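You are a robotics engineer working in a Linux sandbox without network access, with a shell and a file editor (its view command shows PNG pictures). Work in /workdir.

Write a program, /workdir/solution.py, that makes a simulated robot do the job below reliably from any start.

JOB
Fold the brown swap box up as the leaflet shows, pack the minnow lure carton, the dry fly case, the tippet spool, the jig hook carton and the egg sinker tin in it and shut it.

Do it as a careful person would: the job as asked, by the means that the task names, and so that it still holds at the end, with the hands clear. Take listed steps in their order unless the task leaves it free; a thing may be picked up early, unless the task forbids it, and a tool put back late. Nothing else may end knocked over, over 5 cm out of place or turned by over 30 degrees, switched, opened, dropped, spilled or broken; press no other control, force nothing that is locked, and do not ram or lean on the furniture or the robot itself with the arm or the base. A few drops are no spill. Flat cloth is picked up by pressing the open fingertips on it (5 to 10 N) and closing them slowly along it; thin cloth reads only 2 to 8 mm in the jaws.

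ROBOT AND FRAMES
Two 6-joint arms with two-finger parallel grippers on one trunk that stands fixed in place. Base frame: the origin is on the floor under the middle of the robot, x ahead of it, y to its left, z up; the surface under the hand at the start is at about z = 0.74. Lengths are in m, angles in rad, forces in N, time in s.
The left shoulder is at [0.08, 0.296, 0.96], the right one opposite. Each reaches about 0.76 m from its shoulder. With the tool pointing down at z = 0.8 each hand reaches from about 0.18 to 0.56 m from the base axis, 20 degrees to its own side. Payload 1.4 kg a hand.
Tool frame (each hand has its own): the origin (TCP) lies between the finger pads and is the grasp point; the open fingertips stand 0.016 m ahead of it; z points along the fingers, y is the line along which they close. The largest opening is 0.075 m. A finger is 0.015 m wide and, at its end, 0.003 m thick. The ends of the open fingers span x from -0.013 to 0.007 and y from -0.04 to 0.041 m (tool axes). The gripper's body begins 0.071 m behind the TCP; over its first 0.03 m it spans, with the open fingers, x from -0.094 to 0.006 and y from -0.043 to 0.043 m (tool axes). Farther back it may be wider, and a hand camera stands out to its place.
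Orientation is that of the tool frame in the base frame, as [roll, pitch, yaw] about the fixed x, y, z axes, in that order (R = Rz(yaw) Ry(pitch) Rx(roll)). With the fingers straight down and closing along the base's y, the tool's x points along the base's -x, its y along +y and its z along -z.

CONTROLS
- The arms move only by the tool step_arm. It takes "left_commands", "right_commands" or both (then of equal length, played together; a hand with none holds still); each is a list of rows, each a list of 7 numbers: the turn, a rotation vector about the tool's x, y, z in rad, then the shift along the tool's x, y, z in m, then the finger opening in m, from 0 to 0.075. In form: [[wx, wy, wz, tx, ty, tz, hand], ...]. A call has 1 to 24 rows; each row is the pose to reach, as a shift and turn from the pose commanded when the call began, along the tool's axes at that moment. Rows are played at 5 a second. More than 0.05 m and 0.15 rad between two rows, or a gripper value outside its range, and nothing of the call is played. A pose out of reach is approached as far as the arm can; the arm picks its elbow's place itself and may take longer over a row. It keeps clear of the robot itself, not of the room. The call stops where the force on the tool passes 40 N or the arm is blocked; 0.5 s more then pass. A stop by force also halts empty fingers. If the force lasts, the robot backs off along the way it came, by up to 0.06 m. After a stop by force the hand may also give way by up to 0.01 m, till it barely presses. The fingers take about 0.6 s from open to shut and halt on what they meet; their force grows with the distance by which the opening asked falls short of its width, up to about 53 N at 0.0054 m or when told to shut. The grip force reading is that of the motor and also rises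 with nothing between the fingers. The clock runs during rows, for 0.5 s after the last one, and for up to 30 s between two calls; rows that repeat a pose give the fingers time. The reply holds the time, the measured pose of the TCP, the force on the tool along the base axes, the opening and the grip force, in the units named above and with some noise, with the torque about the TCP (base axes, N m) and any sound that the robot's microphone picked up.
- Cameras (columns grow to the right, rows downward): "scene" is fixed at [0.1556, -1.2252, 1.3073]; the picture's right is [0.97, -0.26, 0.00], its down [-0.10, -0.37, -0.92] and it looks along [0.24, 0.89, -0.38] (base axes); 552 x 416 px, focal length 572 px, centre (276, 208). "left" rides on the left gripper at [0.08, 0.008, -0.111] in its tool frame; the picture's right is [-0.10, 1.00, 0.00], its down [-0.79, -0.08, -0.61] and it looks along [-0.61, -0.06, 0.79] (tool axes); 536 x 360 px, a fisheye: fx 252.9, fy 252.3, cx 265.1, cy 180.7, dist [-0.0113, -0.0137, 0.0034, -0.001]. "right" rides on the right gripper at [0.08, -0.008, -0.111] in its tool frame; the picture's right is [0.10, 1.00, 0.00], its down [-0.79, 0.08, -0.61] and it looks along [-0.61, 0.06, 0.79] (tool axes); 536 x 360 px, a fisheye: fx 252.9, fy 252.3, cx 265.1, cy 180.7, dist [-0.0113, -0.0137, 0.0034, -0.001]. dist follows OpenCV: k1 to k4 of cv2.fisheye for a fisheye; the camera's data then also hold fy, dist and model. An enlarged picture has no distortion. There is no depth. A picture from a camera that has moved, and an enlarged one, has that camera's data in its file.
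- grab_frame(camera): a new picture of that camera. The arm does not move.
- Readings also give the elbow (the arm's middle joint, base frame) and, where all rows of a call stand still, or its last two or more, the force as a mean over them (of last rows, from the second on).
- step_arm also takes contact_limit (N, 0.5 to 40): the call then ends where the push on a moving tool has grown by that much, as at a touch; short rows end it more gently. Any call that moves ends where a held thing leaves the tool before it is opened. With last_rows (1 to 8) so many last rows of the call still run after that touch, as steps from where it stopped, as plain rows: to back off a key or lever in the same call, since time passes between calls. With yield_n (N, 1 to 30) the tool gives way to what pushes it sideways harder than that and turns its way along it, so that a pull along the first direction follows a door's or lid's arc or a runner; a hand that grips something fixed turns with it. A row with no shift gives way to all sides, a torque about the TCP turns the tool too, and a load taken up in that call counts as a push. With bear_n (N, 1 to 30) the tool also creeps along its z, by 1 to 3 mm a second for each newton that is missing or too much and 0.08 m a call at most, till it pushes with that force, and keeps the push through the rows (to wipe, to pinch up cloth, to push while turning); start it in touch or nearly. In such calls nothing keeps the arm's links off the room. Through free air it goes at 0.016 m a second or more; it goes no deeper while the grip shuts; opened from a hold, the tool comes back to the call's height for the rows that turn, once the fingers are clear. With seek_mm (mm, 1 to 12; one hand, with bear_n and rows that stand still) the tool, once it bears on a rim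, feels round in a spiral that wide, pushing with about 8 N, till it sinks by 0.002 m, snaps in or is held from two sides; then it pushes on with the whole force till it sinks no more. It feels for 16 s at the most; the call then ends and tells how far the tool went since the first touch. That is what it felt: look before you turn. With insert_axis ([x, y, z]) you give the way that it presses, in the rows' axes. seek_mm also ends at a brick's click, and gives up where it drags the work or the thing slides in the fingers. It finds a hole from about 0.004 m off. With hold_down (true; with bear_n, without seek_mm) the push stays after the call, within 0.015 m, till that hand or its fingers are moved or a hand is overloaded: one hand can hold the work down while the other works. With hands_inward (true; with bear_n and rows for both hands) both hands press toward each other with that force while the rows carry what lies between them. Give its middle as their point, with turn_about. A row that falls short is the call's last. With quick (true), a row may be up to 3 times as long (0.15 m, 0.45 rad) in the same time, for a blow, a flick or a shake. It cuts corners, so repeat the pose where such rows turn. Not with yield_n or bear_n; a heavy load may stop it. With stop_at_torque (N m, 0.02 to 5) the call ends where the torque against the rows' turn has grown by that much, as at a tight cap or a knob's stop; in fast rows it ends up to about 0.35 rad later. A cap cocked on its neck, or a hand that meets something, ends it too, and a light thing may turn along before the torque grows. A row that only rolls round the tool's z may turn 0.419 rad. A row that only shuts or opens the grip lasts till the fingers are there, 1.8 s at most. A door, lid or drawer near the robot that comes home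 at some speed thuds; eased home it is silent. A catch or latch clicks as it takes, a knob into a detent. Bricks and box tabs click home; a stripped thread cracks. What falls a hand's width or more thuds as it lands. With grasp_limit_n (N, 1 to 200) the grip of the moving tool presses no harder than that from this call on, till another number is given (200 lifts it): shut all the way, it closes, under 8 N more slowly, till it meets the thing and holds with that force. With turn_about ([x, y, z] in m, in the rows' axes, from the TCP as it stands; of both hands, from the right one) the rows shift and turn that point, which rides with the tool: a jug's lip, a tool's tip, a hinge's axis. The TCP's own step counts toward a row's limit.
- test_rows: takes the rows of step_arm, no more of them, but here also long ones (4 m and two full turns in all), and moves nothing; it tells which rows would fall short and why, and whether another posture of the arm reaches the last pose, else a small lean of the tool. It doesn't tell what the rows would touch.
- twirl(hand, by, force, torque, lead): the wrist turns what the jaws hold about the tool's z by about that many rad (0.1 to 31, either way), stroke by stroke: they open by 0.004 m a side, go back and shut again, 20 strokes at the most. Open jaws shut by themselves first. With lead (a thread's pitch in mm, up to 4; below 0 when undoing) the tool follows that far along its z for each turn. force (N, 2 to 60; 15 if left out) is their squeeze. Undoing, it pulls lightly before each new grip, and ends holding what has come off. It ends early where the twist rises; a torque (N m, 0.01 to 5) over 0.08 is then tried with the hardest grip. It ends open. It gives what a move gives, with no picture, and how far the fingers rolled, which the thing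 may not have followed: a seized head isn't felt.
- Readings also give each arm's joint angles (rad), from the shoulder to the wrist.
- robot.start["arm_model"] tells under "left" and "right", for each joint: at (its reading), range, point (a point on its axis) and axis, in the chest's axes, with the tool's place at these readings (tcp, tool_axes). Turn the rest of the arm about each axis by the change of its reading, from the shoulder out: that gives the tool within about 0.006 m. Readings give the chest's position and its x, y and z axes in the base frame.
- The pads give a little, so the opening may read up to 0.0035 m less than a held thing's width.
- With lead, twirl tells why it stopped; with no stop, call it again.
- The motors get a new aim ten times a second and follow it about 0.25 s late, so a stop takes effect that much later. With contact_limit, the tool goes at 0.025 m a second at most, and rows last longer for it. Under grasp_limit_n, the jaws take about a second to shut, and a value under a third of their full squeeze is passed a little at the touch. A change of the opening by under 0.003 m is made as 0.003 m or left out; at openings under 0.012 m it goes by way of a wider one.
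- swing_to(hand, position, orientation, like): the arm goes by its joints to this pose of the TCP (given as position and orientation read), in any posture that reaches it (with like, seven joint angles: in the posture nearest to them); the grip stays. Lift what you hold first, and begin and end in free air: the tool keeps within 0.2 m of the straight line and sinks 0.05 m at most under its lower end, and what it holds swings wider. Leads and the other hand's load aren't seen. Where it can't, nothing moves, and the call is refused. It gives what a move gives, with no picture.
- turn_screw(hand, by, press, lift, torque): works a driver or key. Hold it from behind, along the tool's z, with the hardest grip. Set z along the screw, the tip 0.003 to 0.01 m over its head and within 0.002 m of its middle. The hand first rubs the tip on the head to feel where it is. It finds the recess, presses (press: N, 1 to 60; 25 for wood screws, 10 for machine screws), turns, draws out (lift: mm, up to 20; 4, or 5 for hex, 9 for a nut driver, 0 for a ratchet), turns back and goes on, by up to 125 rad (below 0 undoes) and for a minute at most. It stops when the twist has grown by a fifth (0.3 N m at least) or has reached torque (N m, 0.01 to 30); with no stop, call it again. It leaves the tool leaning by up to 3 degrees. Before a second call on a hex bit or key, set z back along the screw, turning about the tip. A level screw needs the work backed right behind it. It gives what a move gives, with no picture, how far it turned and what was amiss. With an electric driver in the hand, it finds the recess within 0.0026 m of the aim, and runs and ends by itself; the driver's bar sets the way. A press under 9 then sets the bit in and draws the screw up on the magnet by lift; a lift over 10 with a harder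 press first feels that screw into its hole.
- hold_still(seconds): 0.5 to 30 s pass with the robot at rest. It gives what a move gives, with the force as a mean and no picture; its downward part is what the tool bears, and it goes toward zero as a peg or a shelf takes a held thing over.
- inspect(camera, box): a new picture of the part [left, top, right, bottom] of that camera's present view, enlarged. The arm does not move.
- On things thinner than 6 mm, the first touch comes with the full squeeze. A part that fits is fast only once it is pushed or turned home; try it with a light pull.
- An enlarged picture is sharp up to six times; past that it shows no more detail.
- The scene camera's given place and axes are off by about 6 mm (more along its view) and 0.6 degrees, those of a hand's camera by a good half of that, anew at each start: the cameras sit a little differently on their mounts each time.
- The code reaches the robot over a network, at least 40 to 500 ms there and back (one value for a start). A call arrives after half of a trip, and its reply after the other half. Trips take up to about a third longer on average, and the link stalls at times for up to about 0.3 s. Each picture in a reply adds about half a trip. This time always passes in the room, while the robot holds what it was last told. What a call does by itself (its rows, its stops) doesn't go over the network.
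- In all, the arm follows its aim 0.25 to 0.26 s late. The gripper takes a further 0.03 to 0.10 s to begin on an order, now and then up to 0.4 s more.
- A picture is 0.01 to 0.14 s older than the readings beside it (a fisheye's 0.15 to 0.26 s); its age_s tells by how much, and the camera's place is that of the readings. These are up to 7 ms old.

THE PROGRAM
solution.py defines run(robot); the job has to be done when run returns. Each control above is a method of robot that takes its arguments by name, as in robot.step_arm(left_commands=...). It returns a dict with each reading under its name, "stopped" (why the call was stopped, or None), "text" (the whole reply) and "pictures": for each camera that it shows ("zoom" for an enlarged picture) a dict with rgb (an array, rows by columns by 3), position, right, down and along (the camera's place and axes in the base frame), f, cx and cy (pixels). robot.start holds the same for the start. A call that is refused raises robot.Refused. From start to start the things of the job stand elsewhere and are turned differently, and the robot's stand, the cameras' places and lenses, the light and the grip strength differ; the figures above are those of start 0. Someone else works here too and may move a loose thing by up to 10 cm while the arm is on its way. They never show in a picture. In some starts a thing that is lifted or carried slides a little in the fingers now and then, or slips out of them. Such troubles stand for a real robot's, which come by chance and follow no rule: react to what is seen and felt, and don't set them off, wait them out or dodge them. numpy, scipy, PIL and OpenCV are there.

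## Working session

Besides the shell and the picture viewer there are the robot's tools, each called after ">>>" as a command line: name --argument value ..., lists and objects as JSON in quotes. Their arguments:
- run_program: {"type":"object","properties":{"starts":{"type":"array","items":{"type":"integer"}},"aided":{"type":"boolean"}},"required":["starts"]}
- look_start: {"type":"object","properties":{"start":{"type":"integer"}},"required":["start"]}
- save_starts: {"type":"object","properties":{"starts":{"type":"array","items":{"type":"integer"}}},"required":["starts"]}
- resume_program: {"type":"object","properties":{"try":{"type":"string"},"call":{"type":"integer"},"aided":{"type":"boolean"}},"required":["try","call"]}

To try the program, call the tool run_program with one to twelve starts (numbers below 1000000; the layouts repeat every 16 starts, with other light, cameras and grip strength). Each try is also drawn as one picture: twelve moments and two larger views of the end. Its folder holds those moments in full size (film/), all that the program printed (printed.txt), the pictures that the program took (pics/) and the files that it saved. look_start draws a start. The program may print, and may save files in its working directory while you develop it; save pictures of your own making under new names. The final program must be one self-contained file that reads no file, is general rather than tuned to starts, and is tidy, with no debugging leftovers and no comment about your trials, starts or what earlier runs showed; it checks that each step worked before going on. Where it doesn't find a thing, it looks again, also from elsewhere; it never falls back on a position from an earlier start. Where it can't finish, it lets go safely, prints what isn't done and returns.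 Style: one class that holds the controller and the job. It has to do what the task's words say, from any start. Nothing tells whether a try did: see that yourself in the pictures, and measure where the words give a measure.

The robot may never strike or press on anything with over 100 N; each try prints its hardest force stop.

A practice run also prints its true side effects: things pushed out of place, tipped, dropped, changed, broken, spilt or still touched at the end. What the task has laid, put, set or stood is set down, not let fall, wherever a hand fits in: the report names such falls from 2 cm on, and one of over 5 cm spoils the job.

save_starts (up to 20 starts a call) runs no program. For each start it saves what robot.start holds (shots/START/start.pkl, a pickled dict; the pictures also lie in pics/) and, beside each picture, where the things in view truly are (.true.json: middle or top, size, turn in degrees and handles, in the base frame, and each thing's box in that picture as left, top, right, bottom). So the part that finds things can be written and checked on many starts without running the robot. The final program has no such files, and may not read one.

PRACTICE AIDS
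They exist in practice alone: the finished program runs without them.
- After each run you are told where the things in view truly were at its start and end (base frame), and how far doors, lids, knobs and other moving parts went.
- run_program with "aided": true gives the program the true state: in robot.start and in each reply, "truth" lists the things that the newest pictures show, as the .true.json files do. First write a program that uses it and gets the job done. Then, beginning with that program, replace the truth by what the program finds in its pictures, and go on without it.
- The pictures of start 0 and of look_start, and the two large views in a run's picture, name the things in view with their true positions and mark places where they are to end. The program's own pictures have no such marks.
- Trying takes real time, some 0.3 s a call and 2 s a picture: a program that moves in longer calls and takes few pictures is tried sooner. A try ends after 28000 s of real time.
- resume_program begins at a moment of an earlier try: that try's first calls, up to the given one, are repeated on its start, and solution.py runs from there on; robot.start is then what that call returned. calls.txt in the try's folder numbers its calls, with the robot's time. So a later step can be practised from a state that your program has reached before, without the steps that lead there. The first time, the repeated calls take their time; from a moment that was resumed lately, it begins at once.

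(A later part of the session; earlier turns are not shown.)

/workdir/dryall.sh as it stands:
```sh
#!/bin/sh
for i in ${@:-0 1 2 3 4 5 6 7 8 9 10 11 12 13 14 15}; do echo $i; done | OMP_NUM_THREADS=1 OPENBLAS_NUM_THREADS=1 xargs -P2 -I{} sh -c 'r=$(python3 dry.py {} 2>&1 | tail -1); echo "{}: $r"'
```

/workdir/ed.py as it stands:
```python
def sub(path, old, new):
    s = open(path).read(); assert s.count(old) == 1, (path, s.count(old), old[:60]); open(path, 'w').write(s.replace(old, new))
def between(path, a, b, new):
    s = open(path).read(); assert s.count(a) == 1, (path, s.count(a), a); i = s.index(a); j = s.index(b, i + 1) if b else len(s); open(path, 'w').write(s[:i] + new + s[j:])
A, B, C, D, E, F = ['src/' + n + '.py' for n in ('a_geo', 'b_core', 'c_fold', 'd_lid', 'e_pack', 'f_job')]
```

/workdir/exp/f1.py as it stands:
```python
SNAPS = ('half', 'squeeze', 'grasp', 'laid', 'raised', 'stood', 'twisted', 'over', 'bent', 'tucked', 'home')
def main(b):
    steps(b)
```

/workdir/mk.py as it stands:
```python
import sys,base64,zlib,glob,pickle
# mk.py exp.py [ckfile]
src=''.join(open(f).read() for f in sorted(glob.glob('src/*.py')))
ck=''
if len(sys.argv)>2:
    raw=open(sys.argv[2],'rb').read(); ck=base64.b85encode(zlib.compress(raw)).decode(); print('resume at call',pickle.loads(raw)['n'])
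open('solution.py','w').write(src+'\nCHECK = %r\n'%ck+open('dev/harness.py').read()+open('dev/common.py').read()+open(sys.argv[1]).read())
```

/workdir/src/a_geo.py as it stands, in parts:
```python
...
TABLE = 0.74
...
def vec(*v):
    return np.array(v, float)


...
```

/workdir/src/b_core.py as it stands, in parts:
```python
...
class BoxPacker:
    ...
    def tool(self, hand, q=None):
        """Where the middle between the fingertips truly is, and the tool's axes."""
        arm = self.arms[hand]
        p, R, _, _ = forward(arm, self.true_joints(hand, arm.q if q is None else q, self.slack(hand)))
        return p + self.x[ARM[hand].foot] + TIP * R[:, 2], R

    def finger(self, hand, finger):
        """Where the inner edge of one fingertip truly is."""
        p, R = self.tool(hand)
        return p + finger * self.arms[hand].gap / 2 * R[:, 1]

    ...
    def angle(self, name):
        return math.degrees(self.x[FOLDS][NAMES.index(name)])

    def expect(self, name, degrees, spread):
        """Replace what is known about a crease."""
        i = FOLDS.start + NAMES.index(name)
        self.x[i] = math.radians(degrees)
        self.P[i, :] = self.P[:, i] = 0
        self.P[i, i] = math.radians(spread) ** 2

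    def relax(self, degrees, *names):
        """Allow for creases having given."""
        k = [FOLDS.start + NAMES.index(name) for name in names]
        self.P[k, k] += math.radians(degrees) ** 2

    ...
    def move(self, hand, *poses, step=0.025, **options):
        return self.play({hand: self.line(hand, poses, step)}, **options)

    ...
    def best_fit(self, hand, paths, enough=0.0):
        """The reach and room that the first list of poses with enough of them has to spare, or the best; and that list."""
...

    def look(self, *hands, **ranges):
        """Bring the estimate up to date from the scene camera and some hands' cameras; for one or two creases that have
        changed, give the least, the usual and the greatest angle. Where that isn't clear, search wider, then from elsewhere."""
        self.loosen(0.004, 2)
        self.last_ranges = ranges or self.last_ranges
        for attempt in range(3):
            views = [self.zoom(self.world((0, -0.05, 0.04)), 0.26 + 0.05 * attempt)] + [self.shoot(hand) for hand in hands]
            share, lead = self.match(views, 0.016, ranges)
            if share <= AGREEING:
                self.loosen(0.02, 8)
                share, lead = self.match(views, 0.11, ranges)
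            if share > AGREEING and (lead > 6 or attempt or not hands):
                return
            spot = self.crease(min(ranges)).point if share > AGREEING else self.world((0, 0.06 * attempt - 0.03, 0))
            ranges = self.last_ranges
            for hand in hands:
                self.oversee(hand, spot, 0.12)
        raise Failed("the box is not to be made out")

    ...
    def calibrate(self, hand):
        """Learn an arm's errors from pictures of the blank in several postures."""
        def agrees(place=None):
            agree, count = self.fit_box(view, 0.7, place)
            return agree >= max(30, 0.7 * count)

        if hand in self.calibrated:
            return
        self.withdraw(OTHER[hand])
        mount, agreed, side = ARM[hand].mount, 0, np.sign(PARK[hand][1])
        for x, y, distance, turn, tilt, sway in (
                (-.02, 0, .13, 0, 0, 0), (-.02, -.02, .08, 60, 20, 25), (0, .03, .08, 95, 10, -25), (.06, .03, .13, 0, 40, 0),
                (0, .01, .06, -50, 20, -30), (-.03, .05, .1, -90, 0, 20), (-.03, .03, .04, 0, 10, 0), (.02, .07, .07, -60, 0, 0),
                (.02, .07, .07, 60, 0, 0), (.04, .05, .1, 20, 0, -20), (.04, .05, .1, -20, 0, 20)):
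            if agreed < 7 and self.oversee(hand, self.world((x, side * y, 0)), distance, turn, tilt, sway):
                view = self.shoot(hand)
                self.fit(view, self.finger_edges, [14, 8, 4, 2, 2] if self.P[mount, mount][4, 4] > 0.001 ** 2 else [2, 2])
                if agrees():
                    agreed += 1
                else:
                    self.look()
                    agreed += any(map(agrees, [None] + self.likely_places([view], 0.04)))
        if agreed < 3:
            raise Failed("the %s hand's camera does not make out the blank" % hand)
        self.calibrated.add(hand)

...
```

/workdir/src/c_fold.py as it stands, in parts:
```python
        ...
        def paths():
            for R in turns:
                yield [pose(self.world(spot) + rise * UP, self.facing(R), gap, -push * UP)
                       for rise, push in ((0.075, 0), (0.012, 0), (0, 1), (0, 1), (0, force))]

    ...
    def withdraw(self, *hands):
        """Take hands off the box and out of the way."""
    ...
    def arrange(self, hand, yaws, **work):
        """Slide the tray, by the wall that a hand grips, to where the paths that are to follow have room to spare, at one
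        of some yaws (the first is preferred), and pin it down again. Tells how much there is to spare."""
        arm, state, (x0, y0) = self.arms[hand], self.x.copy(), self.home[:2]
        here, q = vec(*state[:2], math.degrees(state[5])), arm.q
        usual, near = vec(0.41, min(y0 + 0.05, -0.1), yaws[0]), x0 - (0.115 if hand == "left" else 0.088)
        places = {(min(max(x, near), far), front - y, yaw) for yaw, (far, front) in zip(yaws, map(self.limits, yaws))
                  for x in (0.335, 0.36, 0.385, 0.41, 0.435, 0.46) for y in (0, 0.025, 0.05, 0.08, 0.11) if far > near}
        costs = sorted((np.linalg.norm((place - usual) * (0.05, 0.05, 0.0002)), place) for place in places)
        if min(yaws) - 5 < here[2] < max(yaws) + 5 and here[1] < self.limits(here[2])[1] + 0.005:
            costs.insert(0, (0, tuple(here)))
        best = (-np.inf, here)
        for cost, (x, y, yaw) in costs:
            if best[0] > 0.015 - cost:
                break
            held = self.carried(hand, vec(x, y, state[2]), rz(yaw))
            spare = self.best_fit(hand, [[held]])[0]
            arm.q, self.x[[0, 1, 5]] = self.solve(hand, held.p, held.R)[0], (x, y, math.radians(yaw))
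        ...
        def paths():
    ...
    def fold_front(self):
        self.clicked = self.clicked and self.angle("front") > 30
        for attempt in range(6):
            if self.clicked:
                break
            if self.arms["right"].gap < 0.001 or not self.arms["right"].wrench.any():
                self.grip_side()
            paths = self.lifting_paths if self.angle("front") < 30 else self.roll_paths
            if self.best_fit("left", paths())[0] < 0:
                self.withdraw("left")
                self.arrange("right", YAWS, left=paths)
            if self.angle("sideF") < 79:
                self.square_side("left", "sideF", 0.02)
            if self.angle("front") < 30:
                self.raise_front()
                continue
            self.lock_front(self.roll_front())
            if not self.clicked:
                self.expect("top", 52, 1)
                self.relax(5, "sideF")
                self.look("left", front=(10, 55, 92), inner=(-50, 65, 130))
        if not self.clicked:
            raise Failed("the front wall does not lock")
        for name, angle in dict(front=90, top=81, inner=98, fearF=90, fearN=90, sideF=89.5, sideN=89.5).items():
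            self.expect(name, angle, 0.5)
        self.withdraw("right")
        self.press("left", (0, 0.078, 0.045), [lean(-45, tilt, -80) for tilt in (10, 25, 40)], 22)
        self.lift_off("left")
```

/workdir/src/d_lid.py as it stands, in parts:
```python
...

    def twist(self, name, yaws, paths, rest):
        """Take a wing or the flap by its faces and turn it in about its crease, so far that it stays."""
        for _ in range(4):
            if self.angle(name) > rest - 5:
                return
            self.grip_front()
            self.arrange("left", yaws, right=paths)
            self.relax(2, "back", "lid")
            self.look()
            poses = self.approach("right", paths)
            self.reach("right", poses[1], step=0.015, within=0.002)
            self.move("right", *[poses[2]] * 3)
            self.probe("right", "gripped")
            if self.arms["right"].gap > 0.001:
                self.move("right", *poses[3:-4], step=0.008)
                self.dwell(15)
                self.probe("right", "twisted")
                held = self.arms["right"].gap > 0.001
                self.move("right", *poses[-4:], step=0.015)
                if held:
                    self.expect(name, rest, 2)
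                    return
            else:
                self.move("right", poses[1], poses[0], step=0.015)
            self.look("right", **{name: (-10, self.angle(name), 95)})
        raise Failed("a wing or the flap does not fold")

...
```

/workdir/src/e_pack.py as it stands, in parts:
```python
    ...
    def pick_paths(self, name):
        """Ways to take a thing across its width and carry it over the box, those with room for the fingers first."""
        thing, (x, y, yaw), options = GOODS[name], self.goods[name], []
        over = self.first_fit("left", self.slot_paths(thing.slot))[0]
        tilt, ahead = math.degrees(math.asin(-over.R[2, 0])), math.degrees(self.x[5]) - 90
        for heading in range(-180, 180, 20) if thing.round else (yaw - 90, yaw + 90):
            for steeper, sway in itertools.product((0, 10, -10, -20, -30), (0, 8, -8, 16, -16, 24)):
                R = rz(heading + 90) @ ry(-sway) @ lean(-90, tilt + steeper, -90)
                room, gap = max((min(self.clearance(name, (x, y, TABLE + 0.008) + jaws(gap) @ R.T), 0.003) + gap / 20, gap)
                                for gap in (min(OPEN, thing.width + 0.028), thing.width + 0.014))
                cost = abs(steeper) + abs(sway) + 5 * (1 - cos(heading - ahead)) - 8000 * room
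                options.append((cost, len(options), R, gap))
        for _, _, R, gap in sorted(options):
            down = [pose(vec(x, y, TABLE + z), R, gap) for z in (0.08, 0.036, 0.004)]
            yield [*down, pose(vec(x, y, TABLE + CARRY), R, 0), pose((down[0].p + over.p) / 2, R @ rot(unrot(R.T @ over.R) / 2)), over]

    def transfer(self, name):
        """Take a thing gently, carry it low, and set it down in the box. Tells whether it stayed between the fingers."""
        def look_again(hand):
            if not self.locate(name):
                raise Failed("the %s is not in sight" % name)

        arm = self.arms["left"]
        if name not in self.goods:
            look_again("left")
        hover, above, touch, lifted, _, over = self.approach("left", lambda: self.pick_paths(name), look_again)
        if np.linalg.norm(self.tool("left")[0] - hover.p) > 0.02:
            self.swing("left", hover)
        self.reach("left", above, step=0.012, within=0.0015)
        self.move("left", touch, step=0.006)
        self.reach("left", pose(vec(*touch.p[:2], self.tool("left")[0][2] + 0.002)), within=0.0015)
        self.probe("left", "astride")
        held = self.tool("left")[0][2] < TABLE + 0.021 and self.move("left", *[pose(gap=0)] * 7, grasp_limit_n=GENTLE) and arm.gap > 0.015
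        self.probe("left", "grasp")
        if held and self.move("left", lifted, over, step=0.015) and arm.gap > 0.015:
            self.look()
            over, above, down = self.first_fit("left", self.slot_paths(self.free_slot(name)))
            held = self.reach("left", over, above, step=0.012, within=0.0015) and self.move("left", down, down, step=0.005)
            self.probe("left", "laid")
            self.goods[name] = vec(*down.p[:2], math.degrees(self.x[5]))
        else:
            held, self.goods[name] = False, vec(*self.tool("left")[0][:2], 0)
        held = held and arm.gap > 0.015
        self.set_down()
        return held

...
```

```bash
cd /workdir && sed -n 190,329p src/c_fold.py
```

```text
            slips += not self.pinch(name, 2.5 * min(slips, 2))
        raise Failed("a side does not come off the table")

    def touch(self, crease, R, angle, force=0.0, bite=0.011):
        """The pose in which the shut fingers bear on a side's outer face at an angle, pushing it on."""
        radial, onward = crease.radial(angle), crease.onward(angle)
        finger = R[:, 2] - crease.axis * (R[:, 2] @ crease.axis)
        share, finger = np.linalg.norm(finger), unit(finger)
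        face, shape = np.cross(crease.axis, -finger), fingertip(bite) @ R.T
        if finger @ onward > 0:
            tip = crease.point + (0.043 - bite) * radial - (CARD / 2 + (shape[:4] @ onward).max()) * onward
            return pose(tip, R, 0, force * onward)
        tip = crease.point + 0.043 * radial - CARD / 2 * onward + bite * share * finger - (shape[4:] @ face).max() * face
        tip[2] = max(tip[2], self.x[2] + 0.004)
        push = unit(onward + 2 * face)
        return pose(tip, R, 0, force * push / max(0.45, push @ onward))

    def side_turns(self, hand, crease):
        """Tool axes that lay the back of a finger against a side, leaning away from the other hand, best first."""
        way = -1 if hand == "left" else 1
        for heading, tilt, roll, sway in ((90, 30, 90, 15), (90, 30, 90, 5), (75, 30, 75, 5), (75, 30, 75, -5), (75, 42, 75, 0),
                                          (60, 30, 60, -5), (72, 45, 0, 0), (64, 52, 0, 0), (55, 52, 0, 0)):
            yield rot(crease.axis * -math.radians(sway)) @ self.facing(lean(way * heading, tilt, way * roll))

    def overfold(self, name):
        """Push a side that stands off the table far past square, and keep it there till the crease has set."""
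        def paths():
            crease, start = self.crease(name, -0.055), self.angle(name)
            for R in self.side_turns("right", crease):
                outside, done = self.touch(crease, R, start).p + 0.008 * crease.out, self.touch(crease, R, 70)
                yield [*[pose(outside + rise * UP, R, 0) for rise in (0.05, 0.01, 0)], self.touch(crease, R, start, 1),
                       *[self.touch(crease, R, angle, np.interp(angle - start, (0, 20), (1.5, 6)), np.interp(angle, (70, 130), (0.014, 0.008)))
                         for angle in np.arange(start + 4, 136, 7)], self.touch(crease, R, 146, 14, 0.008),
                       self.touch(crease, R, 130, 2, 0.008), self.touch(crease, R, 100), done, pose(done.p + 0.05 * UP)]

        poses = self.approach("right", paths)
        self.move("right", *poses[:2])
        self.reach("right", poses[2], step=0.005, within=0.002)
        self.move("right", poses[3], step=0.003)
        if self.follow("right", poses[4:-5], 13, lost=0.025):
            self.move("right", poses[-5], step=0.003)
            self.dwell(20)
            self.probe("right", "overfold")
            self.move("right", *poses[-4:], step=0.008)
            for ear in ("fear", "bear"):
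                self.expect(ear + name[-1], -6, 3)
            self.look("right", **{name: (15, 85, 92)})
        else:
            self.probe("right", "half")
            self.move("right", pose(self.tool("right")[0]), step=0.005)
            self.lift_off("right")
            self.look("right", **{name: (0, self.angle(name), 90)})

    def square_side(self, hand, name, along):
        """Nudge a side that has sagged outward upright again."""
        def paths():
            crease, start = self.crease(name, along), min(self.angle(name), 85) - 15
            for R in self.side_turns(hand, crease):
                poses = [self.touch(crease, R, angle, force) for angle, force in ((start, 0), (85, 1), (96, 2), (start, 0))]
                above = pose(poses[0].p + 0.05 * UP, R, 0)
                yield [above, *poses, above]

        self.move(hand, *self.approach(hand, paths), step=0.007)
        self.expect(name, 86, 3)
        self.look(hand)

    def stand_blank(self, side):
        """Slide the blank to where the hands have room at its far side, clear of the leaflet, or at its near side."""
        x0, y0, _ = self.home
        far = max(x0 - 0.09, min(0.41 + 0.25 * min(0, y0 + 0.19), x0 + 0.025))
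        self.drag(*((max(far - 0.03, x0 - 0.11), far) if side == "F" else (0.388, min(0.415, x0 + 0.055))))

    def fold_sides(self):
        self.calibrate("right")
        if np.linalg.norm(self.x[:3] - self.home) < 0.03 and "left" not in self.calibrated:
            self.home = self.x[:3].copy()
        if self.home[0] > 0.43 and self.angle("sideN") < 15:
            self.drag(self.home[0] - 0.025, self.home[0] + 0.015)
            self.lift_side("sideN")
        self.stand_blank("F")
        self.calibrate("left")
        self.locate(*GOODS)
        for k in "FN":
            for attempt in range(5):
                if self.angle("side" + k) > (78 if attempt else 70):
                    break
                self.stand_blank(k)
                self.lift_side("side" + k)
                self.hold("left")
                self.overfold("side" + k)
            else:
                raise Failed("a side does not stay up")

    def fold_ear(self, hand, name):
        """Swing an ear in with the shut fingers, and past square so that it stays."""
        def path(heading, tilt, roll, sway):
            crease = self.crease(name, -0.005 * np.sign(PANELS[name].pivot[0]))
            inward, start = unit(crease.up * (1, 1, 0)), min(self.angle(name), 60) - 18

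            def against(angle, force=0.0, off=0.0, rise=0.0):
                radial, onward = crease.radial(angle), crease.onward(angle)
                R = rot(np.cross(inward, UP) * math.radians(sway) * cos(angle)) @ self.facing(lean(heading, tilt, roll))
                shape = fingertip(0.023 / -R[2, 2]) @ R.T
                weights = np.exp((shape @ onward - (shape @ onward).max()) / 0.003)
                radius = np.interp(angle, (50, 115), (0.044, 0.031)) - weights @ shape @ radial / weights.sum()
                tip = crease.point + radius * radial + rise * UP - (CARD / 2 + off + (shape @ onward).max()) * onward
                return pose(tip, R, 0, force * onward)

            return [*[against(start, 0, 0.008, rise) for rise in (0.06, 0.02, 0)],
                    *[against(angle, 1.2) for angle in np.linspace(start, 152 + 2 * attempt, 13)],
                    *[against(angle) for angle in (118, 94, 70)], against(70, rise=0.07)]

        way, side = -1 if hand == "left" else 1, "side" + name[-1]
        turns = [(85, 30, 85, 12), (80, 30, 80, 6), (75, 35, 75, 0), (65, 35, 65, 0)]
        turns += [(55, 30, 55, 0)] if side == "sideN" else [(75, 35, 0, 0), (72, 45, 0, 0), (66, 52, 0, 0), (55, 52, 0, 0)]
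        for attempt in range(5):
            if self.angle(name) > (88 if name.startswith("bear") else 81) - 2 * attempt:
                return
            self.stand_blank(name[-1])
            self.hold(OTHER[hand])
            poses = self.approach(hand, lambda: (path(way * heading, tilt, way * roll, sway) for heading, tilt, roll, sway in turns))
            self.move(hand, *poses[:2])
            self.move(hand, *poses[2:-4], step=0.006)
            self.dwell(20)
            self.probe(hand, "ear")
            self.move(hand, *poses[-4:], step=0.01)
            self.expect(side, self.angle(side) - 3, 4)
            self.look(hand, **{name: (-20, 89, 100)})
        raise Failed("an ear does not stay in")

    def fold_ears(self):
        for hand, name in (("right", "bearN"), ("right", "bearF"), ("left", "fearF")):
            self.fold_ear(hand, name)
        self.hold("right")
        self.square_side("left", "sideF", 0.05)
        self.fold_ear("left", "fearN")

    # ------------------------------------------------------------------ the front wall

    def on_panel(self, name, point, **angles):
```

```bash
cd /workdir && cat > /tmp/e.py <<'E'
from ed import *
sub(C, '''            if self.best_fit("left", paths())[0] < 0:
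                self.withdraw("left")''', '''            if self.best_fit("left", paths())[0] < 0 or self.x[0] < self.home[0] - 0.094:
                self.withdraw("left")''')
sub(C, '''max(yaws) + 5 and here[1] < self.limits''', '''max(yaws) + 5 and here[0] > near - 0.006 and here[1] < self.limits''')
sub(B, '''        self.last_ranges = ranges or self.last_ranges
''', '''        self.last_ranges = ranges or self.last_ranges
        for name, (_, usual, _) in ranges.items():
            self.expect(name, usual, 2)
''')
sub(B, '''            ranges = self.last_ranges
''', '''            ranges = self.doubts()
''')
sub(B, '''    def look(self, *hands''', '''    def doubts(self):
        """The ranges of the creases that were last looked for, unless they have been folded beyond them since."""
        return {name: (low, self.angle(name), high) for name, (low, _, high) in self.last_ranges.items() if low - 3 < self.angle(name) < high + 3}

    def look(self, *hands''')
sub(F, '''                    self.look()
''', '''                    self.look(**self.doubts())
''')
sub(D, '''            self.relax(2, "back", "lid")
            self.look()
''', '''            self.look_at_lid()
''')
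sub(D, '''        self.relax(2, "back", "lid")
        self.look("left")
''', '''        self.look_at_lid("left")
''')
sub(D, '''    def twist(self''', '''    def look_at_lid(self, *hands):
        """Look at the box, whose raised lid may have sunk or risen a little."""
        self.look(*hands, **{name: self.angle(name) + vec(-14, 0, 9) for name in ("back", "lid")})

    def twist(self''')
sub(E, '''itertools.product((0, 10, -10, -20, -30), (0, 8, -8, 16, -16, 24)):''', '''itertools.product((0, 10, -10, -20, -30, -40), vec(0, 0.5, -0.5, 1, -1) * widest):''')
sub(E, '''math.degrees(self.x[5]) - 90
''', '''math.degrees(self.x[5]) - 90
        widest = min(22, math.degrees((thing.height - 0.008) / thing.width))
''')
sub(E, '''held = self.tool("left")[0][2] < TABLE + 0.021 and self.move(''', '''held = min(self.finger("left", side)[2] for side in (1, -1)) < TABLE + 0.019
        held = held and self.move(''')
E
PYTHONPATH=. python3 /tmp/e.py && python3 mk.py exp/f1.py && time sh dryall.sh 1 7 9 10 14 2 && for i in 1 7 9 10 14 2; do echo "== $i"; grep -v "^MARK\|remark fit\|^  fit\|ff2\|left approach\|=====\|arrange 0.0" /tmp/dry$i/log.txt | cut -c1-200 | uniq; done
```

```text
1: dry ok 389 calls 812 s
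7: dry ok 433 calls 912 s
9: dry ok 443 calls 931 s
10: dry ok 431 calls 909 s
2: dry ok 428 calls 888 s
14: dry ok 463 calls 959 s
== 1
home [ 0.494 -0.234  0.739]
  remark arrange -0.004 [ 0.41  -0.125  0.   ]
   pick [0.6  0.08 0.82] 4 [ 0.16 -0.56 -0.81] sway 11 0.057999999999999996
   left pack [ 0.41 -0.13] -> (2, np.float64(-0.001)) X | X | r0.21(jL@0) 8(tab@2) | r0.62(j2@0) 7(tab@2) | r0.82(j2@0) 5(tab@2)
== 7
home [ 0.349 -0.247  0.74 ]
   left grip [ 0.39 -0.16] -> (3, np.float64(-0.002)) r0.70(j3@0) -20(tab@3) | r0.82(j3@0) -30(tab@3) | r0.89(j4@0) -15(plat28@3) | r0.51(j3@0) 7(tab@3)
  remark arrange -0.004 [  0.385  -0.161 -10.   ]
   left pack [ 0.38 -0.16] -> (3, np.float64(-0.001)) X | X | X | r0.34(jL@0) 8(tab@2) | r0.65(j2@0) 6(tab@2)
   pick [0.21 0.15 0.82] 412 [-0.26  0.22 -0.94] sway 0 0.075
== 9
home [ 0.351 -0.238  0.74 ]
  remark arrange -0.004 [  0.385  -0.173 -10.   ]
   pick [0.23 0.17 0.82] 47 [-0.25 -0.43 -0.87] sway -11 0.075
   pick [0.22 0.   0.82] 69 [-0.48 -0.36 -0.8 ] sway -16 0.07
== 10
home [ 0.348 -0.188  0.739]
== 14
home [ 0.46  -0.298  0.741]
  remark arrange -0.009 [  0.372  -0.213 -10.   ]
   left roll_front [ 0.37 -0.21] -> (2, np.float64(-0.006)) X | X | r0.02(j2@22) 5(arm39@22) | r0.52(j2@22) -15(arm39@22) | r0.75(j2@22) -19(arm39@22)
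  remark arrange -0.008 [  0.36  -0.22 -20.  ]
   pick [0.57 0.01 0.82] 4 [ 0.07 -0.55 -0.83] sway 11 0.057999999999999996
== 2
home [ 0.351 -0.089  0.74 ]
real	1m26.215s
user	2m40.554s
sys	0m0.720s
```

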